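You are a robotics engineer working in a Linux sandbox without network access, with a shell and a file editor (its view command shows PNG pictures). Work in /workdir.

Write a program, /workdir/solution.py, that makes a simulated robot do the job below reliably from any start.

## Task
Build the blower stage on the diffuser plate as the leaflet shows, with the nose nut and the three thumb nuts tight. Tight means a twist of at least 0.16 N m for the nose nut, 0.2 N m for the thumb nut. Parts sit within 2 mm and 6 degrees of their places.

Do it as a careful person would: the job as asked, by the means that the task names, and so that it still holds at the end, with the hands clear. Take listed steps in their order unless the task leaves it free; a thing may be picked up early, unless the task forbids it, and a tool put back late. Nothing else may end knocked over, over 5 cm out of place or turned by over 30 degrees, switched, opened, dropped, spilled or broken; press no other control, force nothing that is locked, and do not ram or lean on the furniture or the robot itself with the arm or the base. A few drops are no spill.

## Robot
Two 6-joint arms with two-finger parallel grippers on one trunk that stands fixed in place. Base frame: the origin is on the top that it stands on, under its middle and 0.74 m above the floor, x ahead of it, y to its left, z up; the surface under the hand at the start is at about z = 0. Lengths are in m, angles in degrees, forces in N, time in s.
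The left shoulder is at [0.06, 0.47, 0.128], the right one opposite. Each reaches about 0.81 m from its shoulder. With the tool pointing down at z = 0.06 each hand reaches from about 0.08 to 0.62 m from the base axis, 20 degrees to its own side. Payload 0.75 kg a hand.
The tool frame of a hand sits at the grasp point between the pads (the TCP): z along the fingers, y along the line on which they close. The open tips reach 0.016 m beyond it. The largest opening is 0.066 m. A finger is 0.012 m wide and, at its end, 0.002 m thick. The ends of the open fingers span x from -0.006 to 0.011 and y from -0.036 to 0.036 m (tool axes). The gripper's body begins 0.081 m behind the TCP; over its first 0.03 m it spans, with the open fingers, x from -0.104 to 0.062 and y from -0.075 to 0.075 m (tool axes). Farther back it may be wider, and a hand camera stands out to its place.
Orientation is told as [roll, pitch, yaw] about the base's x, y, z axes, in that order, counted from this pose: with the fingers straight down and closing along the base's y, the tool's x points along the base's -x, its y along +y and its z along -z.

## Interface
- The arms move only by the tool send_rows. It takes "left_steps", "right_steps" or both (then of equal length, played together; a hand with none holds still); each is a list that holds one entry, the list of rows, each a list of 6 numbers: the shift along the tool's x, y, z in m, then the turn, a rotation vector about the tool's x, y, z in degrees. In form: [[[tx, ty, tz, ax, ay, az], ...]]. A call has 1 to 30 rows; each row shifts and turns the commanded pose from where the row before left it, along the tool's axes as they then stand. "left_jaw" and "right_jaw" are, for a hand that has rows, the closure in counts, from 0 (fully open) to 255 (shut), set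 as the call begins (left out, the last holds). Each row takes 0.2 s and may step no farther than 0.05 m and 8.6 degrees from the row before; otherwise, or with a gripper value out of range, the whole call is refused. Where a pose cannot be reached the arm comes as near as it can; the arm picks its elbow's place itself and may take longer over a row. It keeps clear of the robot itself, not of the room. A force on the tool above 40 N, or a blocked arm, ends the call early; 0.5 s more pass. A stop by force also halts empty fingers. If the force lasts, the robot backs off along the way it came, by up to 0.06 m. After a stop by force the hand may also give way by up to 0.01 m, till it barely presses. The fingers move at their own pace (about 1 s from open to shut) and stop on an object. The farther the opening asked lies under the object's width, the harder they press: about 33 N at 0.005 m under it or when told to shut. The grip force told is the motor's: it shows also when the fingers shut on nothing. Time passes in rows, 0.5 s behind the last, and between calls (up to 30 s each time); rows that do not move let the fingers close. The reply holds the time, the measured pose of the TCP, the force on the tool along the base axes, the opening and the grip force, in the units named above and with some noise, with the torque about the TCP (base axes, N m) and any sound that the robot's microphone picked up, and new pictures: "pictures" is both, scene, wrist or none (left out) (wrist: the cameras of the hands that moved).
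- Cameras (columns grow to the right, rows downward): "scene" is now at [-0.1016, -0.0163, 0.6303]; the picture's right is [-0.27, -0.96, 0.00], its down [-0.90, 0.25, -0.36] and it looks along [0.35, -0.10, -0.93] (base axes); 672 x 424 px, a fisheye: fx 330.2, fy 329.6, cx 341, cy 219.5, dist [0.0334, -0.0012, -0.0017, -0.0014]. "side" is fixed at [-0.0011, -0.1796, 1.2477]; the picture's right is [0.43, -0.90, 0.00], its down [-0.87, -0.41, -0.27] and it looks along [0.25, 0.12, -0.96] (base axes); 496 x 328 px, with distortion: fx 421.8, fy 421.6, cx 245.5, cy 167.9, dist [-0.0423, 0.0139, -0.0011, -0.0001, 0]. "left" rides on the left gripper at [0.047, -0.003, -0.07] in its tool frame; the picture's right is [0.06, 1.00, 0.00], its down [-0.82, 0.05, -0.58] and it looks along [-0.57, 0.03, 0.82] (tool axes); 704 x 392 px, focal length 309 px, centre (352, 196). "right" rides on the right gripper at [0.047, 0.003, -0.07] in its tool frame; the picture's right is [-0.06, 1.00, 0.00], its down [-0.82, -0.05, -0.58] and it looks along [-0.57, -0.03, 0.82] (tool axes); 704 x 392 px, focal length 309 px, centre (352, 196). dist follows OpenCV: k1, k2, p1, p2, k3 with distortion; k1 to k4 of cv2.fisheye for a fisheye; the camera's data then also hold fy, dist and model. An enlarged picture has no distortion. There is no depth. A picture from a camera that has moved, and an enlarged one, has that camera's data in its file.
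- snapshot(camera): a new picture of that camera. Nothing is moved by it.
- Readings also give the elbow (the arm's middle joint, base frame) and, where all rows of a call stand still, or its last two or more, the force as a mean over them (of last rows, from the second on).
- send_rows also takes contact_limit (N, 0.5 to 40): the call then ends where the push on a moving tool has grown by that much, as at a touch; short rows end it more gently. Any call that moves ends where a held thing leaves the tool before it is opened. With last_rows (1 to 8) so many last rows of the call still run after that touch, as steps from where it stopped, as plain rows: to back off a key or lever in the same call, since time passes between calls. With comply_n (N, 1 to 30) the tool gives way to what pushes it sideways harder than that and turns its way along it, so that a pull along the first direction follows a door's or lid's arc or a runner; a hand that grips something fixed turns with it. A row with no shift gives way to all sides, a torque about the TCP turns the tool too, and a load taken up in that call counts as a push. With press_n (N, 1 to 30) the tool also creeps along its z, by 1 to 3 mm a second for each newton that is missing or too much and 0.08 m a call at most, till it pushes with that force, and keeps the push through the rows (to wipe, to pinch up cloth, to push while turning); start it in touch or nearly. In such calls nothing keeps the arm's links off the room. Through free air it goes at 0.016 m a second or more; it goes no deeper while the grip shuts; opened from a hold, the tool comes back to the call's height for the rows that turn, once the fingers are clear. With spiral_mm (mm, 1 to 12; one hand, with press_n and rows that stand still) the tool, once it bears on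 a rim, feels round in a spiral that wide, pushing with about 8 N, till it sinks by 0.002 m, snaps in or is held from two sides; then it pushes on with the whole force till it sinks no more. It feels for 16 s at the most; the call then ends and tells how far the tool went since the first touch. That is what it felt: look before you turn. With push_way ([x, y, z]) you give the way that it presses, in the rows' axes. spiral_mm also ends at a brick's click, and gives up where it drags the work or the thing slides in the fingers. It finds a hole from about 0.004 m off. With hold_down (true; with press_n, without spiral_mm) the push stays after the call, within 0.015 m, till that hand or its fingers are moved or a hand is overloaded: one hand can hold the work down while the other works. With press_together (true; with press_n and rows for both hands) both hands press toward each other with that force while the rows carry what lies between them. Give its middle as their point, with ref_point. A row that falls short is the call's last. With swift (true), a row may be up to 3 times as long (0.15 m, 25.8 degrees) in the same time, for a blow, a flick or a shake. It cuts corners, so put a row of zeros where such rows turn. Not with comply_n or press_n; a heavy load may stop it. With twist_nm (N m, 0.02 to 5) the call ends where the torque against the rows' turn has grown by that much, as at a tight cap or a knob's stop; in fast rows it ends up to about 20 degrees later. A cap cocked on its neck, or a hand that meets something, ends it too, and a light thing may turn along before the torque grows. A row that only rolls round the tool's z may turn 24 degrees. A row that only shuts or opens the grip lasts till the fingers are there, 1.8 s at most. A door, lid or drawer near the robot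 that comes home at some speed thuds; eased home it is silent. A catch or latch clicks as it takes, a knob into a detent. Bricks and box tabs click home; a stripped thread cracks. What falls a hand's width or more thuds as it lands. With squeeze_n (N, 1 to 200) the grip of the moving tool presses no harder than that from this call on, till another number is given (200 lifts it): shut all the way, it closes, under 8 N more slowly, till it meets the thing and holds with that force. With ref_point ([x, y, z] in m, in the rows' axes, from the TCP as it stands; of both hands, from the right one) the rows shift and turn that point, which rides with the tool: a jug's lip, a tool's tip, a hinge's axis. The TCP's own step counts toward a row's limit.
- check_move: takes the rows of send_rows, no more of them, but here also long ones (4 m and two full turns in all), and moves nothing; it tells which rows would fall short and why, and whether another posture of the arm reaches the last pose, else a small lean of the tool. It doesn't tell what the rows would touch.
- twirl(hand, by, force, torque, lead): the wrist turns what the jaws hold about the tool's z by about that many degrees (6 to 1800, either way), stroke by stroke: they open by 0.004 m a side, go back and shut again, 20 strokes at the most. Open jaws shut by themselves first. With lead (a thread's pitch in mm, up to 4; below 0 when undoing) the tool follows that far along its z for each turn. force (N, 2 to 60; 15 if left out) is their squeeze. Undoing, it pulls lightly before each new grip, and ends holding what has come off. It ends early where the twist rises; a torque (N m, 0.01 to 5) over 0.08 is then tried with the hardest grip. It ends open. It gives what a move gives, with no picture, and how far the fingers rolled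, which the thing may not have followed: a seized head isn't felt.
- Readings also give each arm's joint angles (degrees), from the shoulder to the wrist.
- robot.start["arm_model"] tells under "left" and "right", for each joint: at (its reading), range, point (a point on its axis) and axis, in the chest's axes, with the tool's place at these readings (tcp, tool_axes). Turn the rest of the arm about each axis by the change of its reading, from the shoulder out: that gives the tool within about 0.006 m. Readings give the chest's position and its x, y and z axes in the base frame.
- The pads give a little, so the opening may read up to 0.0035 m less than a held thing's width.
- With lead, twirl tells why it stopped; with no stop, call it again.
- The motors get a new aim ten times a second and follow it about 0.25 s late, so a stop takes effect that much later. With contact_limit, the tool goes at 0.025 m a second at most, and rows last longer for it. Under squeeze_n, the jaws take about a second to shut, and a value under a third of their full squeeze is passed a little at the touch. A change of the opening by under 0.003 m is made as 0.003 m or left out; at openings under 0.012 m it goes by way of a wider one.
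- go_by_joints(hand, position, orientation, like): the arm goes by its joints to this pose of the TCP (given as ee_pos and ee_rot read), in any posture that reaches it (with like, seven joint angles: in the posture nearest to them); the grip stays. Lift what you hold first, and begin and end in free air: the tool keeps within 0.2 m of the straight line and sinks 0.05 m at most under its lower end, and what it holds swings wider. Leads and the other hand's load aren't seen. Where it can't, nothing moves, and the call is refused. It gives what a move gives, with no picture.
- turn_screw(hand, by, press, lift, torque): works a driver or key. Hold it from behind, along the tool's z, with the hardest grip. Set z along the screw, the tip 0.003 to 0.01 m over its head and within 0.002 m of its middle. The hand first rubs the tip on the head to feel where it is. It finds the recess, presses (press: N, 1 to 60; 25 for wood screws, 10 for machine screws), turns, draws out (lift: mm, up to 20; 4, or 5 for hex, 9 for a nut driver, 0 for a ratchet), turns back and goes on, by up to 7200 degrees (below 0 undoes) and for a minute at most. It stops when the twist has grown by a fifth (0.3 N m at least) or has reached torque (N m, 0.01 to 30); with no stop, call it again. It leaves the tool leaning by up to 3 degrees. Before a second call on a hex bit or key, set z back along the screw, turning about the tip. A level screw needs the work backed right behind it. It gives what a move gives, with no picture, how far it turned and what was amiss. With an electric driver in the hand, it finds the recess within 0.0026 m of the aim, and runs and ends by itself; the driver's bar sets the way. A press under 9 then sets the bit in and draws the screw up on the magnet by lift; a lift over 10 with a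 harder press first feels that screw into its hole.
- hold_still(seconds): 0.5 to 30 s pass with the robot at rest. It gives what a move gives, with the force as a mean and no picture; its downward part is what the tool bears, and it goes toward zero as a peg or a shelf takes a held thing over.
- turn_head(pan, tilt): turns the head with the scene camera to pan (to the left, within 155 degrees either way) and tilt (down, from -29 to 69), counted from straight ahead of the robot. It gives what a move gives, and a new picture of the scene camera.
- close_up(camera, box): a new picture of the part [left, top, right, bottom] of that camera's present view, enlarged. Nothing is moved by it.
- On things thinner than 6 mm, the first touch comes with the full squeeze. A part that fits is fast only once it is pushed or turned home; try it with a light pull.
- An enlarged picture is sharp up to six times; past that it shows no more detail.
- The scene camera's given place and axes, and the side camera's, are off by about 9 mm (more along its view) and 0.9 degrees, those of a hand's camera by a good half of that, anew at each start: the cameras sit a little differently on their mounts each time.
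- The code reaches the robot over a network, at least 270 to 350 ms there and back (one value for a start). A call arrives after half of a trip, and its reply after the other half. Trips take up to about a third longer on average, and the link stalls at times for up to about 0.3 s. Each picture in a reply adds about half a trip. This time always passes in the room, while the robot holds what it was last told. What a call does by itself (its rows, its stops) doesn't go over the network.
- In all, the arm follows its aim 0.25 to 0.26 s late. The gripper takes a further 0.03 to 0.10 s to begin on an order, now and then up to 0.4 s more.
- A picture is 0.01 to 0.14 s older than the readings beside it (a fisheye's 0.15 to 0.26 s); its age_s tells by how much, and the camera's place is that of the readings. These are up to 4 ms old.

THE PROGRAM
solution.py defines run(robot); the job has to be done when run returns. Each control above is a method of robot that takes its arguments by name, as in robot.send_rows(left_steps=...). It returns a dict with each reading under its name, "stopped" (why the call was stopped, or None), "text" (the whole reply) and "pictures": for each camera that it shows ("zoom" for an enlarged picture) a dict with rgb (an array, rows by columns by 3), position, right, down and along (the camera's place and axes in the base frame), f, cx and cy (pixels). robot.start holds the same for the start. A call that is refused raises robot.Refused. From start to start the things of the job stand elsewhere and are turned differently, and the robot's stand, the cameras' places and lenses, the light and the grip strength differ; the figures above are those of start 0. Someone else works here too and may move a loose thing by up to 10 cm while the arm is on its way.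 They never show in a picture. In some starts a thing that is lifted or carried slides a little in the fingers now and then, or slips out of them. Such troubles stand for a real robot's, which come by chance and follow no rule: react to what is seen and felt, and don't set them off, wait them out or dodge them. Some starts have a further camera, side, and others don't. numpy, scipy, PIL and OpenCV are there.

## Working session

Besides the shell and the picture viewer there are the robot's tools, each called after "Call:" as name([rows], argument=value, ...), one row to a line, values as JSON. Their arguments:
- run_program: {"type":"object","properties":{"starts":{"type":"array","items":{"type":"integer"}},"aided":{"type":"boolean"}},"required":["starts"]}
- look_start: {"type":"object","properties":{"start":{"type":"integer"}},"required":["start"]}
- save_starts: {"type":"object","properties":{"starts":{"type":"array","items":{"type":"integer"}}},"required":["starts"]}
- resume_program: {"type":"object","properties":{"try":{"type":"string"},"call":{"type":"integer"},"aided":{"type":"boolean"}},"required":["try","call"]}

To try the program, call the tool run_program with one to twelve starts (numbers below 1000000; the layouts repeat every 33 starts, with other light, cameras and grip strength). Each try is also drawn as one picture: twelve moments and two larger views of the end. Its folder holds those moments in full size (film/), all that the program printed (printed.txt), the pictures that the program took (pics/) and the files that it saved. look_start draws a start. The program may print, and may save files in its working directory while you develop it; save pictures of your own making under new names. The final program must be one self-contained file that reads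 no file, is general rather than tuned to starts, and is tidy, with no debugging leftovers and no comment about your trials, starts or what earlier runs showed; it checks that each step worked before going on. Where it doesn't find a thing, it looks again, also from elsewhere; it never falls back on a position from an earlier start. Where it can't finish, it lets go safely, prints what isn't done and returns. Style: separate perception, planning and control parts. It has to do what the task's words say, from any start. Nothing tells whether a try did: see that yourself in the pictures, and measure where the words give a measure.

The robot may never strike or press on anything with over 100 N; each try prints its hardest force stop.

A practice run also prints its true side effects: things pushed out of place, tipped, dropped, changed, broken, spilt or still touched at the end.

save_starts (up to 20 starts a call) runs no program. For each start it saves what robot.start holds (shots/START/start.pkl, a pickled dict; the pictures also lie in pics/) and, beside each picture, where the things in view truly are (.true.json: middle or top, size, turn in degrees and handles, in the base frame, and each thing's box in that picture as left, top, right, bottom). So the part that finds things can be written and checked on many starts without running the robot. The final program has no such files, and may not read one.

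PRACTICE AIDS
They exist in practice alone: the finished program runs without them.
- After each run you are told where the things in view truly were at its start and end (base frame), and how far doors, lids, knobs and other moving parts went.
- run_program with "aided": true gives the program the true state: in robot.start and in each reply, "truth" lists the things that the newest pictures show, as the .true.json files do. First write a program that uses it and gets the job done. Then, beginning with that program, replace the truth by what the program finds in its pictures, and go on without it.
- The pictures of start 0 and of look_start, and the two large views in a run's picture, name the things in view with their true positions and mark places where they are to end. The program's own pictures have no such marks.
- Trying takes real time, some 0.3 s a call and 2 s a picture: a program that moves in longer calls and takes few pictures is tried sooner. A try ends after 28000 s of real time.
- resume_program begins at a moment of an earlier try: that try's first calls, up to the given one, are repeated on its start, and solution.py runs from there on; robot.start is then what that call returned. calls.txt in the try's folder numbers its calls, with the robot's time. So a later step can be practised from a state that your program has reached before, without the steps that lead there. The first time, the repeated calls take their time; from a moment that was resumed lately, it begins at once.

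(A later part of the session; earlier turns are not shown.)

```bash
cd /workdir && cat src/g_plan.py
```

```text
# ======================================================================================
# Planning: free room, paths, and where to look from.
# ======================================================================================

class Relief:
    """The height of whatever stands on the bench, widened by each of three margins."""

    CORNER, SIZE = np.array([-0.65, -0.95]), np.array([1300, 1900])
    TIGHT, ROOMY, WIDE = range(3)
    MARGINS = (1.2, 5, 14)

    def __init__(self, bench, without=None):
        things = bench.fixed_bodies() + [body for part in bench.loose if part is not without for body in part.bodies()]
        bodies = [(body, 1.0) for body in things] + [(body, 0.0) for body in bench.robot_bodies()]
        self.heights = np.zeros((3, *self.SIZE[::-1]), np.int16)
        for body, share in sorted(bodies, key=lambda entry: entry[0][:, 2].max()):
            outline = cv2.convexHull(np.round((body[:, :2] - self.CORNER) / MM).astype(np.int32))
            top = math.ceil(body[:, 2].max() / MM - 0.2)
            for layer, margin in zip(self.heights, self.MARGINS):
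                cv2.fillConvexPoly(layer, outline, top)
                cv2.polylines(layer, [outline], True, top, max(1, round(2 * margin * share)))

    def height(self, points, margin):
        cells = np.clip(np.round((points[..., :2] - self.CORNER) / MM).astype(int), 0, self.SIZE - 1)
        return self.heights[margin, cells[..., 1], cells[..., 0]] * MM

    def gap(self, points, margin):
        """How far the lowest of these points stays above what is under it."""
        return (points[..., 2] - self.height(points, margin)).min()

    def in_sight(self, points, eye, margin):
        """Which of these points can be seen from an eye."""
        steps = points[:, None] + (eye - points)[:, None] * np.geomspace(0.01, 0.6, 24)[:, None]
        return (steps[..., 2] > self.height(steps, margin)).all(1)

    def admits(self, tool, opening, margin):
        """Whether the hand can stand at a pose next to things."""
        return (self.gap(transform(tool, finger_cloud(opening)), margin) > 0.9 * MM
                and self.gap(transform(tool, HAND_CLOUD), margin + 1) > (4 + 6 * margin) * MM)


def bearing(model, point):
    """The direction from an arm's shoulder to a point."""
    return math.atan2(point[1] - model.base[1, 3], point[0] - model.base[0, 3])


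def comfortable(joints):
    """Whether a posture keeps away from the joints' ends and from the wrist's dead point."""
    return (joints is not None and 21 * DEG < joints[2] < 166 * DEG and abs(joints[3]) < 110 * DEG
            and 25 * DEG < joints[4] < 119 * DEG and abs(joints[5]) < 166 * DEG)


def backed(model, joints, rise):
    """The posture in which the shoulder alone has raised the tool by some height."""
    joints, goal = joints.copy(), model.tool(joints)[2, 3] + rise
    for _ in range(3):
        joints[1] -= (goal - model.tool(joints)[2, 3]) / max(np.linalg.norm(forward(joints)[:2, 3]), 0.15)
    return joints


def moved(model, joints, shift):
    """The posture in which the tool is shifted upward. It leans outward as far as keeps the arm from stretching."""
    tool = shifted(model.tool(joints), shift)
    outward = heading(bearing(model, tool[:3, 3]) - 90 * DEG)
    for lean in np.arange(0, 40) * DEG:
        found = model.joints(pose(rot(outward * lean) @ tool[:3, :3], tool[:3, 3]))
        if comfortable(found) and found[2] > min(joints[2] - DEG, 36 * DEG):
            return found
    return backed(model, joints, shift[2])


def above(model, joints, rise):
    return moved(model, joints, UP * rise) if rise > 0 else joints


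def withdrawn(model, joints, distance):
    """The posture from which the tool comes along its fingers to another."""
    return moved(model, joints, -model.tool(joints)[:3, 2] * distance)


def between(first, second, pace=0.015):
    """The postures on the way from one to another."""
    travel = np.linalg.norm(forward(first)[:3, 3] - forward(second)[:3, 3]) + 0.12 * abs(second - first).max()
    return [blend(first, second, share) for share in np.linspace(0, 1, 2 + int(travel / pace))]


def find_path(relief, model, start, goal, opening, load=None):
    """Waypoints that lead up from one posture, across, and down to another. The load is a cloud in the tool frame."""
    cloud = np.vstack([HAND_CLOUD, finger_cloud(opening)[::3]] + ([] if load is None else [load]))

    def free(first, second):
        for joints in between(first, second):
            _, elbow, wrist = model.links(joints)
            if (relief.gap(transform(model.tool(joints), cloud), Relief.WIDE) < 16 * MM
                    or relief.gap(np.linspace(elbow, wrist, 12)[4:], Relief.WIDE) < 45 * MM):
                return False
        return True

    def lifted(joints, height):
        return above(model, joints, height - transform(model.tool(joints), cloud)[:, 2].min())

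    def drawn_in(joints, height):
        shoulder, elbow = shoulder_and_elbow(0.3, height + 0.1)
        return np.array([joints[0], shoulder, elbow, 0, math.pi - shoulder - elbow, joints[5]])

    for detour in (False, True):
        for height in (0.06, 0.08, 0.11, 0.14, 0.18, 0.24):
            ends = lifted(start, height), lifted(goal, height)
            stops = [ends[0], *(drawn_in(end, height) for end in ends if detour), ends[1]]
            if all(free(a, b) for a, b in zip(stops, stops[1:])):
                stops = [start, *stops, goal]
                return [b for a, b in zip(stops, stops[1:]) if abs(b - a).max() > 1e-6]
    return None


def looking_at(model, point, distance, turn, lean, row=-0.3):
    """The posture in which the hand's camera has a point above the fingertips in its picture, or None."""
    tool = tool_down(np.zeros(3), bearing(model, point) + turn, lean)
    camera = tool @ model.mount
    eye = point - camera[:3, :3] @ unit(np.array([0, row, 1])) * distance
    joints = model.joints(shifted(tool, eye - camera[:3, 3]))
    return joints if comfortable(joints) and joints[2] > 25 * DEG else None


def in_free_air(relief, model, joints, room):
    tool = model.tool(joints)
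    cloud = transform(tool, np.vstack([HAND_CLOUD, finger_cloud(FULL_OPENING)[::3]]))
    return relief.gap(cloud, Relief.WIDE) > room and np.linalg.norm(tool[:2, 3] - model.base[:2, 3]) > 0.19


def postures_round(relief, model, point, count):
    """Postures that show a point to the hand's camera and differ as much as they can."""
    choices = [looking_at(model, point, distance, turn * DEG, lean * DEG, row)
               for lean in (0, -20, 20, -35) for turn in (0, 45, -45, 90, -90, 135, -135)
               for distance in (0.24, 0.28) for row in (-0.3, -0.1)]
    choices = [joints for joints in choices if joints is not None and in_free_air(relief, model, joints, 0.045)]
    chosen, weights = choices[:1], np.array([2, 1, 1, 1.5, 1.5, 0.7])
    while 0 < len(chosen) < count:
        chosen.append(max(choices, key=lambda a: min(np.linalg.norm((a - b) * weights) for b in chosen)))
    return chosen


class Survey:
    """Picks postures from which the hand cameras see the places that are not accounted for yet."""

    def __init__(self, bench, models, hint, phase):
        grid = np.mgrid[-0.06:0.7:0.02, -0.78:0.79:0.02].reshape(2, -1).T
        in_reach = np.hypot(grid[:, 0] - 0.06, abs(grid[:, 1]) - 0.47) < 0.72
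        places = transform(bench.base, np.c_[grid, np.zeros(len(grid))][in_reach])
        self.relief = Relief(bench)
        self.places = places[(self.relief.height(places, Relief.ROOMY) == 0) & bench.on_mat(places, 0.01)]
        self.wanted = np.exp(-np.linalg.norm(self.places, axis=1) / 0.4)
        if hint is not None:
            self.wanted += 30 * np.exp(-(np.linalg.norm((self.places - hint)[:, :2], axis=1) / 0.1) ** 2)
        self.choices = [(side, joints, self.shown(model.camera(joints), model.tool(joints)))
                        for side, model in models.items() for joints in self.postures(model, phase)]

    def postures(self, model, phase):
        postures = [model.joints(tool_down(model.base[:3, 3] * [1, 1, 0] + heading(way) * reach + UP * height,
                                           way + turn * DEG, lean * DEG))
                    for way in (np.arange(-110, 111, 20) + wrap(phase, 20)) * DEG
                    for turn in np.arange(-140, 141, 70) + wrap(4 * phase, 50) for lean in (15, -10)
                    for reach, height in ((0.21, 0.24), (0.3, 0.24), (0.39, 0.24), (0.47, 0.24), (0.54, 0.17))]
        return [joints for joints in postures if comfortable(joints) and in_free_air(self.relief, model, joints, 0.04)]

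    def shown(self, camera, tool):
        """Which places a camera shows well enough, with room around them for a part."""
        view = View(HAND_CAMERA, camera)
        pixels, rays = view.project(self.places), view.eye - self.places
        good = view.shows(pixels, 24) & (np.linalg.norm(rays, axis=1) < 0.5) & (unit(rays)[:, 2] > 0.66)
        good &= view.sample(view.covered(fingers(tool, FULL_OPENING), 20), pixels[None])[0] == 0
        good[good] = self.relief.in_sight(self.places[good], view.eye, Relief.WIDE)
        return good

    def note(self, view, tool, clear):
        """Takes in a view, and the mask of its pixels that are accounted for."""
        pixels, shown = view.project(self.places), self.shown(view.camera, tool)
        settled = view.sample(cv2.erode(clear.astype(np.uint8), np.ones((15, 15))), pixels[None])[0] > 0
        self.wanted[shown] *= 0.6
        self.wanted[settled & view.shows(pixels) & (np.linalg.norm(view.eye - self.places, axis=1) < 0.55)] *= 0.02

    def next_look(self, busy):
        """The arm and the posture that promise most. The arm that is out already is preferred."""
        gains = [self.wanted[shown].sum() * (2 if side == busy else 1) for side, _, shown in self.choices]
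        return self.choices.pop(int(np.argmax(gains)))[:2]


# ======================================================================================
# Planning: how to hold a part, and by which stages to bring it to its seat.
# ======================================================================================

LEANS = np.radians([0, -3, -7, -12, -19, -26, -35, 12, 22, 33, -45])
TAKING_UP, STANDING_UP = slice(8, 10), 10
AWKWARD = 25
STROKE = 155 * DEG


def holds(kind, frame):
    """The hand's headings at which a resting part may be held, its width at each, and its order of symmetry."""
    if kind.rough:
        return [(spin, 2 * abs(kind.shape.hull @ heading(spin + 90 * DEG)).max())
                for spin in np.radians(range(0, 360, 18))], 1
    if is_lying(frame):
        return [(spin * DEG, kind.width) for spin in (0, 180)], 1
    if kind is VANE:
        return [(spin * DEG, kind.width if spin % 180 else 10 * MM) for spin in (0, 90, 180, 270)], 1
    if kind is SHROUD:
        return [(spin * DEG, kind.width) for spin in range(30, 360, 60)], 3
    return [(spin * DEG, kind.width) for spin in range(0, 360, 30)], 12


def pinch_of(kind):
    """Where the fingertips hold a kind of part. A nut is held on the axis about which the hand rolls."""
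    return np.array([2.0 if kind.thread else 3.8, 0, 13]) * MM


def grasp(kind, frame, spin, lean):
    """The tool pose in which the fingertips hold a resting part."""
    if is_upright(frame):
        yaw, height = yaw_of(frame), kind.tips + (2.5 + 3 * abs(math.sin(lean))) * MM
    elif is_lying(frame):
        yaw, height = math.atan2(frame[1, 2], frame[0, 2]), max(8 * MM, kind.tips + 4 * MM * bool(kind.thread))
    else:
        yaw, height = yaw_of(frame), kind.shape.height - 6 * MM
    tool = tool_down(np.zeros(3), yaw + spin, lean)
    tool = shifted(tool, transform(frame, UP * height) - tool[:3, :3] @ pinch_of(kind))
    return raised(tool, max(0, 1.5 * MM - transform(tool, FINGER_BLADE[:4])[:, 2].min()))


def stance_at(model, kind, place):
    """The tool pose that holds a nut at a place: with a whole stroke ahead of it, and leant as its reach needs."""
    top, choices = pose(None, [*place[:2], kind.entries[0] + 3 * MM]), []
    for lean in np.arange(0, -9, -0.5):
        joints = model.joints(grasp(kind, top, bearing(model, place), lean * DEG))
        if comfortable(joints) and joints[2] > 24 * DEG:
            choices.append(((lean / 3) ** 2 + (max(0, 42 - joints[2] / DEG) / 10) ** 2, np.r_[joints[:5], -STROKE]))
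    if not choices:
        raise Trouble(f"the {kind.name}'s seat is out of reach")
    attitude = model.tool(min(choices, key=lambda choice: choice[0])[1])[:3, :3]
    return pose(attitude, place - attitude @ coaxial(kind)[:3, 3])


def coaxial(kind):
    """How a nut sits in a hand that is in line with it."""
    return inverse(grasp(kind, np.eye(4), 0, 0))


def fit_hand(relief, tool, width, nudges=()):
    """Fits the open hand round a part: with room, else tightly, else shifted by one of the nudges.

    Gives the tool's pose, the opening and the cost of this, or None.
    """
    ways = [(tool, 18 * MM, Relief.ROOMY, 0), (tool, 8 * MM, Relief.TIGHT, 2)]
    sideways = unit(tool[:3, 0] * [1, 1, 0])
    ways += [(shifted(tool, sideways * shift + UP * lift), play * MM, Relief.TIGHT, AWKWARD + 8 - play)
             for play in (8, 5) for shift, lift in nudges]
    for tool, play, margin, cost in ways:
        opening = round(min(width + play, FULL_OPENING), 3)
        if relief.admits(tool, opening, margin):
            return tool, opening, cost
    return None


def nudges_for(kind, width):
    """How far the fingers may stand off a part's middle and above their usual height, to get it out of a corner."""
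    shifts = (0, 3.5, -3.5) if width == kind.width else (0, 6, -6, 12, -12)
    lifts = (0, 4.5) if kind.shape.height - kind.tips > 9 * MM else (0,)
    return [(shift * MM, lift * MM) for lift in lifts for shift in shifts]


class Move:
    """One arm takes a part by one of its holds and brings it to a goal: a seat, or a spot on the mat."""

    def __init__(self, cost, side, part, hold, lean, goal, put):
        self.cost, self.side, self.part, self.lean = cost, side, part, lean
        self.spin, self.width = hold
        self.goal, self.put = goal, put
        self.seats = goal is not None and goal[2, 3] > 0.02


class Planner:
    """Finds the next move for a kind of part. Efforts are tables over the arms, the leans and the holds."""

    STAGE = 4.0

    def __init__(self, bench, models, shunned):
        self.bench, self.models, self.shunned = bench, models, shunned
        self.relief = Relief(bench)

    def effort(self, side, relief, tool, width, rise=0.0, nudges=()):
        """How hard it is for an arm to stand at a pose, and some height above it."""
        model = self.models[side]
        joints = model.joints(tool)
        top = joints if not rise or joints is None else model.joints(raised(tool, rise))
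        fit = comfortable(joints) and comfortable(top) and fit_hand(relief, tool, width, nudges)
        room = self.bench.room_from_robot(*fit[:2]) if fit else 0
        if room < 3 * MM or not relief.admits(fit[0], round(width, 3), Relief.TIGHT):
            return np.inf
        cramped = max(fit[2], 2 * (not relief.admits(fit[0], round(width, 3), Relief.ROOMY)))
        elbow, roll, bend, spin = np.degrees([min(joints[2], top[2]), *joints[3:]])
        strains = [(46 - elbow) / 12, abs(roll) / 70, (45 - bend) / 15, (bend - 108) / 8, (abs(spin) - 110) / 50,
                   (35 * MM - room) / (12 * MM), abs(math.sin(joints[5])) * rise / 0.06]
        return (np.square(np.maximum(strains, 0)).sum() + cramped
                + sum(penalty for arm, other, penalty in self.shunned
                      if arm == side and np.abs(other - tool)[:3].dot([1, 1, 1, 10]).max() < 0.15))

    def efforts(self, kind, frame, relief, rise=0.0, cornered=False):
        return np.array([[[self.effort(side, relief, grasp(kind, frame, spin, lean), width, rise,
                                       nudges_for(kind, width) if cornered else ())
                           + (lean / (25 * DEG)) ** 2 for spin, width in holds(kind, frame)[0]]
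                          for lean in LEANS] for side in self.models])

    def take_efforts(self, part):
        relief = Relief(self.bench, part)
        table = self.efforts(part.kind, part.frame, relief)
        return table if table[:, :STANDING_UP].min() < AWKWARD else self.efforts(part.kind, part.frame, relief, 0, True)

    def seat_efforts(self, kind, seat):
        table = 1.5 * self.efforts(kind, seat, self.relief, kind.entries[0] - seat[2, 3] + 5 * MM)
        table[:, :, [width != kind.width for _, width in holds(kind, seat)[0]]] = np.inf
        if kind.thread:
            table[:, 0] = (table + (LEANS[:, None] / (3 * DEG)) ** 2).min((1, 2))[:, None]
            table[:, 1:] = np.inf
        return table

    def carry(self, part, take, goal, put):
        """The cheapest move that keeps the part's attitude. The goal may be turned by the part's symmetry."""
        choices, order = holds(part.kind, part.frame)
        total = take + np.stack([np.roll(put, -turn * len(choices) // order, -1) for turn in range(order)])
        total[:, :, STANDING_UP] = np.inf
        turn, side, lean, hold = np.unravel_index(total.argmin(), total.shape)
        goal = goal @ pose(rot_z(2 * math.pi * turn / order))
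        return Move(total.min(), list(self.models)[side], part, choices[hold], LEANS[lean], goal,
                    grasp(part.kind, goal, choices[hold][0], LEANS[lean]))

    def stand_up(self, part, take, goal, put):
        """The cheapest move that takes a lying part from beyond its top end, and stands it up."""
        choices, order = holds(part.kind, goal)
        total = take[:, TAKING_UP, :1] + put[:, None, STANDING_UP]
        if order == 1:
            total[:, 0] = total[:, :, [spin != 270 * DEG for spin, _ in choices]] = np.inf
        side, lean, hold = np.unravel_index(total.argmin(), total.shape)
        return Move(total.min() + 1 - lean, list(self.models)[side], part, (0, part.kind.width), LEANS[TAKING_UP][lean],
                    goal, grasp(part.kind, goal, choices[hold][0], LEANS[STANDING_UP]))

    def lay_down(self, part, take, goal, put):
        """The cheapest move that takes a part that is upside down, and lays it on its side."""
        total = take[:, TAKING_UP] + put[:, None, STANDING_UP, :1]
        side, lean, hold = np.unravel_index(total.argmin(), total.shape)
        return Move(total.min() + 1 - lean, list(self.models)[side], part, holds(part.kind, part.frame)[0][hold],
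                    LEANS[TAKING_UP][lean], goal, grasp(part.kind, goal, 0, LEANS[STANDING_UP]))

    def spots(self, kind):
        """Free places on the mat: some that both arms reach, and some that are handy for either."""
        places = transform(self.bench.base, np.mgrid[0.08:0.56:0.015, -0.5:0.5:0.015, :1].reshape(3, -1).T)
        radius = kind.shape.radius + 14 * MM
        around = block(*[(-radius / MM, radius / MM)] * 2, (0, 0), 14)
        around = around[np.linalg.norm(around, axis=1) < 1.1 * radius]
        places = places[(self.relief.height(places[:, None] + around, Relief.WIDE).max(1) == 0)
                        & self.bench.on_mat(places, radius + 0.05)]
        reaches = np.array([np.hypot(*(places - model.base[:3, 3]).T[:2]) for model in self.models.values()])
        chosen = []
        for ranks, count in ((reaches.max(0), 8), *((abs(reach - 0.4) + 0.3 * reaches.max(0), 3) for reach in reaches)):
            goal = len(chosen) + count
            for place in places[np.argsort(ranks)]:
                if len(chosen) < goal and all(np.linalg.norm(place - other) > 0.045 for other in chosen):
                    chosen.append(place)
        return chosen

    def plan(self, kind):
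        """The cheapest next move, or None."""
        seats = [(seat, self.seat_efforts(kind, seat)) for seat in self.bench.free_seats(kind)]
        takes = [(part, self.take_efforts(part)) for part in self.bench.loose_ones(kind)]
        moves = [self.carry(part, np.where(take < AWKWARD, take, np.inf), *seat)
                 for part, take in takes if part.upright for seat in seats]
        if not any(move.cost < self.STAGE + 1.5 for move in moves):
            for spot in self.spots(kind):
                moves += self.stages(kind, spot, takes, seats)
        return min((move for move in moves if move.cost < 500), key=lambda move: move.cost, default=None)

    def stages(self, kind, spot, takes, seats):
        """The moves to a spot on the mat, with the cost of what has to follow."""
        moves, far = [], 40 + 100 * np.linalg.norm(spot)
        for yaw in np.arange(0, 360 / holds(kind, np.eye(4))[1], 30) * DEG:
            frame = pose(rot_z(yaw), spot)
            table = self.efforts(kind, frame, self.relief)
            onward = min([far] + [self.carry(Part(kind, frame), table, *seat).cost for seat in seats])
            for part, take in takes:
                if part.upright or is_lying(part.frame):
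                    moves.append((self.carry if part.upright else self.stand_up)(part, take, frame, table))
                    moves[-1].cost += onward + self.STAGE
        for part, take in takes:
            for yaw in () if part.upright else np.arange(0, 360, 45) * DEG:
                frame = pose(rot_z(yaw), spot) @ kind.attitudes[1]
                table = self.efforts(kind, frame, self.relief)
                moves.append((self.carry if is_lying(part.frame) else self.lay_down)(part, take, frame, table))
                moves[-1].cost += table[:, TAKING_UP, 0].min() + 2 * self.STAGE + 12
        return moves

    def retrieval(self, part):
        """The cheapest way to take hold of a lump, best square across it: a move without a goal, or None."""
        choices = holds(part.kind, part.frame)[0]
        costs = self.take_efforts(part)[:, :STANDING_UP] + [10 * abs(math.sin(2 * spin)) + width / (10 * MM)
                                                            for spin, width in choices]
        side, lean, hold = np.unravel_index(costs.argmin(), costs.shape)
        move = Move(costs.min(), list(self.models)[side], part, choices[hold], LEANS[lean], None, None)
        return move if move.cost < 500 else None

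    def unloading(self, side, kind, held):
        """Where an arm can set down what it holds: the part's pose there, and the tool's."""
        choices = []
        for spot in self.spots(kind):
            for attitude in kind.attitudes:
                for yaw in np.arange(0, 360, 30) * DEG:
                    frame = pose(rot_z(yaw), spot) @ attitude
                    tool = frame @ inverse(held)
                    if self.models[side].joints(tool) is not None:
                        effort = min(self.effort(side, self.relief, raised(tool, 10 * MM), kind.width), 100)
                        room = self.bench.room_from_robot(tool, FULL_OPENING)
                        choices.append((effort + 10 * tool[2, 2] - 50 * min(room, 0.08), frame, tool))
        if not choices:
            raise Trouble(f"no place was found to set the {kind.name} down")
        return min(choices, key=lambda choice: choice[0])[1:]
```

```bash
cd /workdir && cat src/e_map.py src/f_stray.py
```

```text
# ======================================================================================
# Perception: the map of the bench.
# ======================================================================================

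class Part:
    """A part at rest."""

    def __init__(self, kind, frame):
        self.kind, self.frame = kind, frame

    @property
    def upright(self):
        return is_upright(self.frame)

    @property
    def middle(self):
        return transform(self.frame, UP * self.kind.shape.height / 2)

    def bodies(self):
        shape = self.kind.shape
        return [transform(self.frame, tier) for tier in (shape.tiers if self.upright else [shape.hull])]


def footprints_overlap(first, second):
    outlines = [cv2.convexHull(np.float32(np.vstack(part.bodies())[:, :2] / MM)) for part in (first, second)]
    return cv2.intersectConvexConvex(*outlines)[0] > 0.2 * min(map(cv2.contourArea, outlines))


def greenness(logs):
    return logs[..., 1] - 0.6 * logs[..., 0] - 0.4 * logs[..., 2]


def mat_coloured(logs):
    return (greenness(logs) > 0.09) & (logs.argmax(-1) == 1) & (abs(logs[..., 0] - logs[..., 2]) < 0.3)


def find_mat(view):
    """The outline of the mat that covers the bench, or None."""
    xs, ys = np.arange(-0.6, 0.7, 4 * MM), np.arange(-0.9, 0.9, 4 * MM)
    pixels = view.project(np.stack(np.broadcast_arrays(xs[None], ys[:, None], 0.0), -1))
    green = mat_coloured(np.log(view.sample(cv2.GaussianBlur(view.rgb, (0, 0), 1), pixels) + 6))
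    green = cv2.morphologyEx(green.astype(np.uint8), cv2.MORPH_OPEN, np.ones((7, 7)))
    patches = [patch for patch in cv2.findContours(green, cv2.RETR_EXTERNAL, cv2.CHAIN_APPROX_SIMPLE)[0]
               if cv2.contourArea(patch) > 1500]
    if not patches:
        return None
    corners = cv2.boxPoints(cv2.minAreaRect(np.vstack(patches)))
    return np.c_[corners * 4 * MM + [xs[0], ys[0]], np.zeros(4)]


def find_leaflet(view, tolerance):
    """The pose of the middle of the leaflet's foot, with x pointing behind it. None if its width is not right."""
    xs, ys = np.arange(0.11, 0.42, 2 * MM), np.arange(-0.6, 0.6, 2 * MM)
    pixels = view.project(np.stack(np.broadcast_arrays(xs[None], ys[:, None], 0.0), -1))
    darkest = view.sample(view.rgb.min(2), pixels)
    white = (darkest > (np.median(darkest[:, :25]) + np.percentile(darkest, 95)) / 2).astype(np.uint8)
    white &= 1 - view.sample(view.covered([circle(PLATE_RADIUS, PLATE_TOP, 24)], 2), pixels)
    count, labels, stats, _ = cv2.connectedComponentsWithStats(white)
    if count < 2:
        return None
    sheet = labels == 1 + np.argmax(stats[1:, cv2.CC_STAT_AREA])
    front = np.c_[xs[sheet.argmax(1)], ys][sheet.any(1)]
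    best = np.zeros(len(front), bool)
    for yaw in np.arange(-30, 30, 0.5) * DEG:
        depths = front @ heading(yaw)[:2]
        near = abs(depths[:, None] - depths[::5]) < 3 * MM
        if near.sum(0).max() > best.sum():
            best, turn = near[:, near.sum(0).argmax()], yaw
    ends = front[best][[0, -1]]
    if abs(np.linalg.norm(ends[1] - ends[0]) - LEAFLET_WIDTH) > tolerance:
        return None
    return pose(rot_z(turn), [*ends.mean(0), 0])


def outside(view, pieces, frame, pixels):
    """How many pixels each of these lies outside of a shape's silhouette."""
    distances = []
    for piece in pieces:
        projected = view.project(transform(frame, piece))
        corners = projected[cv2.convexHull(projected.astype(np.float32), returnPoints=False)[:, 0]]
        normals = unit(np.roll(corners, -1, 0) - corners)[:, ::-1] * [1, -1]
        distances.append((pixels @ normals.T - (corners * normals).sum(1)).max(1))
    return np.min(distances, 0)


def fit_silhouette(view, kind, attitude, outline, centre):
    """Lays a resting part over the outline of a patch. Gives its pose, and the misfit in pixels."""
    shape = kind.shape
    middle = transform(attitude, shape.pieces[0].mean(0))
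    spot = view.ground(centre, middle[2]) * [1, 1, 0]

    def frame_of(values):
        return pose(rot_z(values[2]), spot + [values[0], values[1], 0]) @ pose(None, -middle * [1, 1, 0]) @ attitude

    def misfit(values):
        return outside(view, shape.pieces, frame_of(values), outline) - values[3]

    def cost(values):
        return math.sqrt(np.mean(np.minimum(misfit(values) ** 2, (2 * scale) ** 2)) + 0.3 * values[3] ** 2)

    scale = 1 + 0.02 * shape.radius / MM * view.pixels_per_mm(spot)
    period = 120 if kind is SHROUD else 360 if kind is VANE or is_lying(attitude) else 1
    starts = sorted((np.array([0, 0, yaw * DEG, 0.0]) for yaw in range(0, period, 15)),
                    key=lambda values: np.abs(misfit(values)).mean())
    chosen, fits = [], []
    for values in starts:
        if all(abs(wrap(values[2] - other[2], period * DEG)) > period * DEG / 9 for other in chosen):
            chosen.append(values)
    for values in chosen[:6]:
        spread = np.array([0.05, 0.05, 20 if period > 1 else 1e-4, 0.3])
        for width in (3 * scale, scale):
            values = solve_edges(misfit, values, spread, width)[0]
        fits.append(values)
    best = min(fits, key=cost)
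    return frame_of(best), cost(best) / scale


class Patch:
    """Pixels of one colour family that stand out from the mat."""

    def __init__(self, view, family, pixels, contour, logs, blind):
        self.mask = cv2.fillPoly(np.zeros_like(pixels), [contour if family == "blue" else cv2.convexHull(contour)], 1)
        outline = cv2.findContours(self.mask, cv2.RETR_EXTERNAL, cv2.CHAIN_APPROX_NONE)[0][0][:, 0]
        free = cv2.dilate(blind, np.ones((5, 5)))[outline[:, 1], outline[:, 0]] == 0
        self.outline, self.whole = outline[free][::1 + free.sum() // 120].astype(float), free.mean()
        self.box, self.centre = np.r_[outline.min(0), outline.max(0)], outline.mean(0)
        self.spot = view.ground(self.centre, 0.01)
        self.detail, self.steepness = view.pixels_per_mm(self.spot), unit(view.eye - self.spot)[2]
        self.area = self.mask.sum() * (MM / self.detail) ** 2
        self.colour = family
        if family == "warm":
            red, green, blue = np.median(logs[(self.mask & pixels if (self.mask & pixels).any() else self.mask) > 0], 0)
            self.colour = "brass" if red - green < 0.5 else "orange" if green - blue > 0.2 else "red"

    def candidates(self):
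        """The kinds of part that the patch might be."""
        if self.whole < 0.6 or self.steepness < 0.55:
            return []
        return [kind for kind in KINDS if kind.colour == self.colour
                and (0.2 if kind is VANE else 0.9) < self.area / kind.shape.radius ** 2 < 11]


def find_patches(view, hidden):
    """The warm, blue and grey patches on the mat, and a mask of the bare mat."""
    logs = np.log(cv2.GaussianBlur(view.rgb, (0, 0), 0.7) + 6)
    mat = mat_coloured(logs) & (hidden == 0)
    if mat.sum() < 2000:
        return [], np.zeros_like(mat)
    typical = np.median(logs[mat], 0)
    logs -= typical
    light = logs.mean(2)
    mat &= light > -0.8
    span = (int(50 * view.pixels_per_mm(view.ground(view.centre, 0))) | 1,) * 2
    around = cv2.blur(light * mat, span) / (cv2.blur(mat.astype(np.float32), span) + 0.02)
    warm, blue = logs[..., 0] - logs[..., 2] > 0.42, logs[..., 2] - logs[..., 0] > 0.36
    labels = cv2.connectedComponents((warm | (view.rgb[..., 0] > 225) & (hidden == 0)).astype(np.uint8))[1]
    tinted = np.bincount(labels[warm], minlength=labels.max() + 1) > 0.3 * np.bincount(labels.ravel())
    warm, coloured = tinted[labels], warm
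    grey = ((-greenness(logs) > 0.62 * greenness(typical)) | (light < around - 0.6)) & ~warm & ~blue
    blind, patches = np.pad(hidden[1:-1, 1:-1], 1, constant_values=1), []
    for family, mask in (("blue", blue), ("warm", warm), ("grey", grey)):
        pixels = cv2.morphologyEx((mask & (blind == 0)).astype(np.uint8), cv2.MORPH_OPEN, np.ones((3, 3)))
        pixels = cv2.morphologyEx(pixels, cv2.MORPH_CLOSE, np.ones((3, 3)))
        for contour in cv2.findContours(pixels, cv2.RETR_EXTERNAL, cv2.CHAIN_APPROX_NONE)[0]:
            detail = view.pixels_per_mm(view.ground(contour[0, 0], 0.01))
            if cv2.contourArea(cv2.convexHull(contour)) > max(25, 80 * detail ** 2):
                patches.append(Patch(view, family, pixels & (coloured | ~warm), contour, logs, blind))
        for patch in patches:
            blind = blind | cv2.dilate(patch.mask, np.ones((3, 3)))
    return patches, (blind == 0) & ~(warm | blue | grey)


def identify(view, patch, hidden, tumbled):
    """The part that a patch is, or None. Parts are expected upright, unless their kind is among the tumbled."""
    best, least = None, 0.33
    for kind in patch.candidates():
        for attitude in kind.attitudes:
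            frame, misfit = fit_silhouette(view, kind, attitude, patch.outline, patch.centre)
            if misfit < 1.9:
                turn = 5 * DEG if patch.colour in ("brass", "red", "blue") or is_lying(attitude) else 0
                fit = refit_resting(view, kind.shape, frame, hidden, 9 * MM, turn)
                score = fit.share - 0.1 * misfit - 0.2 * (not is_upright(attitude) and kind not in tumbled)
                if score > least:
                    best, least = Part(kind, fit.frame), score
    return best


class Bench:
    """What is known to stand where."""

    SHARP = 1.9

    def __init__(self, base, mat, leaflet):
        self.base, self.mat, self.leaflet = base, mat, leaflet
        self.loose, self.seated, self.tumbled = [], [], {NOSE_NUT}

    def free_seats(self, kind):
        taken = [part.frame[:3, 3] for part in self.seated if part.kind is kind]
        return [seat for seat in kind.seats if all(np.linalg.norm(seat[:3, 3] - place) > 0.01 for place in taken)]

    def loose_ones(self, kind):
        return [part for part in self.loose if part.kind is kind]

    def lacks(self, kind):
        return len(self.loose_ones(kind)) < len(self.free_seats(kind))

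    def robot_bodies(self):
        return [transform(self.base, drum(radius, height) + [x, y, 0]) for x, y, radius, height in ROBOT_POSTS]

    def room_from_robot(self, tool, opening):
        """How far a hand keeps from the robot's feet and mast."""
        x, y, radius, height = ROBOT_POSTS.T
        tool = inverse(self.base) @ tool
        if (np.hypot(tool[0, 3] - x, tool[1, 3] - y) - radius).min() > 0.2:
            return 0.1
        points = transform(tool, np.vstack([HAND_CLOUD, finger_cloud(opening)])[::3])[..., None]
        return np.maximum(np.hypot(points[:, 0] - x, points[:, 1] - y) - radius, points[:, 2] - height).min()

    def fixed_bodies(self):
        return (PLATE_BODIES + [transform(self.leaflet, slab) for slab in LEAFLET_SLABS]
                + [body for part in self.seated for body in part.bodies()])

    def on_mat(self, points, margin):
        outline = self.mat[:, :2].astype(np.float32)
        return np.array([cv2.pointPolygonTest(outline, (x, y), True) > margin for x, y in points[:, :2]])

    def hidden(self, view, hand):
        """A mask of the pixels in which the mat can't be seen."""
        return (view.covered(hand, 2, 0.8 * MM) | view.covered(self.fixed_bodies(), 1, 2 * MM)
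                | view.covered(self.robot_bodies(), 1, 4 * MM) | (1 - view.covered([self.mat])))

    def enter(self, part):
        """Puts a part on the map, in place of those that it would overlap."""
        self.loose = [other for other in self.loose if not footprints_overlap(part, other)] + [part]

    def mask_of_parts(self, view):
        return view.covered([body for part in self.loose for body in part.bodies()], 1, 4 * MM) > 0

    def explains(self, view, patch):
        return (patch.mask & self.mask_of_parts(view)).sum() > 0.75 * patch.mask.sum()

    def update(self, view, hand):
        """Takes in a picture. Gives the patches that need a closer look, and a mask of the bare mat."""
        hidden = self.hidden(view, hand)
        patches, bare = find_patches(view, hidden)
        for part in list(self.loose):
            outline = view.covered([transform(part.frame, piece) for piece in part.kind.shape.pieces]) > 0
            shown = (outline & (hidden == 0)).sum()
            expected = 0.4 * (part.kind.shape.radius / MM * view.pixels_per_mm(part.middle)) ** 2
            if shown > max(60, expected, 0.6 * outline.sum()) and (outline & bare).sum() > 0.93 * shown:
                self.loose.remove(part)
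        doubts = []
        for patch in patches:
            if not patch.candidates() or self.explains(view, patch):
                continue
            if patch.detail < self.SHARP and max(patch.box[2:] - patch.box[:2]) < 150:
                doubts.append(patch)
            elif part := identify(view, patch, hidden, self.tumbled):
                self.enter(part)
        return doubts, bare


# ======================================================================================
# Perception: a part that has fallen, and may rest in any way and on anything.
# ======================================================================================

def family_of(kind):
    return kind.colour if kind.colour in ("grey", "blue") else "warm"


def coloured_like(view, kind):
    """A mask of the pixels whose colour a part of some kind might have. The plate's bright top is not among them."""
    rgb = cv2.GaussianBlur(view.rgb, (0, 0), 0.7)
    logs = np.log(rgb + 6)
    mat, warmth = mat_coloured(logs), logs[..., 0] - logs[..., 2]
    warmth -= np.median(warmth[mat]) if mat.any() else 0
    bright = (rgb.min(2) > 150) & (view.contrast(1)[..., [0, 2]].sum(2) < 30)
    masks = {"warm": warmth > 0.3, "blue": warmth < -0.36, "grey": (abs(warmth) < 0.36) & ~mat & ~bright}
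    return cv2.morphologyEx(masks[family_of(kind)].astype(np.uint8), cv2.MORPH_CLOSE, np.ones((3, 3))) > 0


def expected_like(view, bench, kind):
    """A mask of the pixels in which known things have the colour of a kind of part."""
    bodies = [body for part in bench.seated + bench.loose if family_of(part.kind) == family_of(kind)
              for body in part.bodies()] + [transform(bench.leaflet, slab) for slab in LEAFLET_SLABS]
    mask = 1 - view.covered([bench.mat])
    if family_of(kind) == "grey":
        top = circle(PLATE_RADIUS - 3 * MM, PLATE_TOP, 48)
        mask |= view.covered(PLATE_BODIES + bench.robot_bodies(), 1, 4 * MM) & (1 - view.covered([top]))
        bodies += [*PINS, circle(BORE_RADIUS, PLATE_TOP, 24), *(transform(one, POCKET_CORNERS) for one in POCKETS)]
    return (mask | view.covered(bodies, 1, 1.5 * MM)) > 0


def carve(bench, relief, kind, place, looks):
    """The cloud of points that a stray part near a place may fill, or None. A look is a view and the hand in it."""
    cells = place * [1, 1, 0] + np.moveaxis(np.mgrid[-110:110:1.5, -110:110:1.5, 1:125:1.5], 0, -1) * MM
    votes, unlike = np.zeros(cells.shape[:3], int), []
    for view, hand in looks:
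        like, free = coloured_like(view, kind), view.covered(hand, 3, 1.5 * MM) == 0
        votes += view.falls_in(like & free & ~expected_like(view, bench, kind), cells)
        unlike.append(free & ~like)
    solid = (votes >= 2) & (cells[..., 2] > relief.height(cells, Relief.TIGHT))
    for (view, _), mask in zip(looks, unlike):
        points = cells[solid]
        empty = view.falls_in(mask, points)
        empty[empty] = relief.in_sight(points[empty], view.eye, Relief.TIGHT)
        solid[solid] = ~empty
    labels = label(solid)[0]
    weights = np.bincount(labels[solid], votes[solid], 2)
    return cells[labels == weights.argmax()] if weights.max() > 600 else None


def lump_of(kind, cloud):
    """A part for a cloud of points, to be held just under its widest level. A vane is to be set down aslant."""
    levels, counts = np.unique(cloud[:, 2], return_counts=True)
    widest = levels[counts.argmax()]
    middle, size, turn = cv2.minAreaRect(np.float32(cloud[cloud[:, 2] == widest, :2] / MM))
    frame = pose(rot_z(turn * DEG), [*np.multiply(middle, MM), levels[0] - MM])
    shape, tips = Lump(transform(inverse(frame), cloud)), max((widest - levels[0]) / MM - 5, 1.5)
    slants = [rot(heading(way * DEG) * 42 * DEG) for way in range(0, 360, 30)] if kind is VANE else ()
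    rough = Kind(kind.name, shape, kind.colour, min(size), tips, [], [], slants)
    rough.attitudes = rough.attitudes[kind is VANE:]
    return Part(rough, frame)
```

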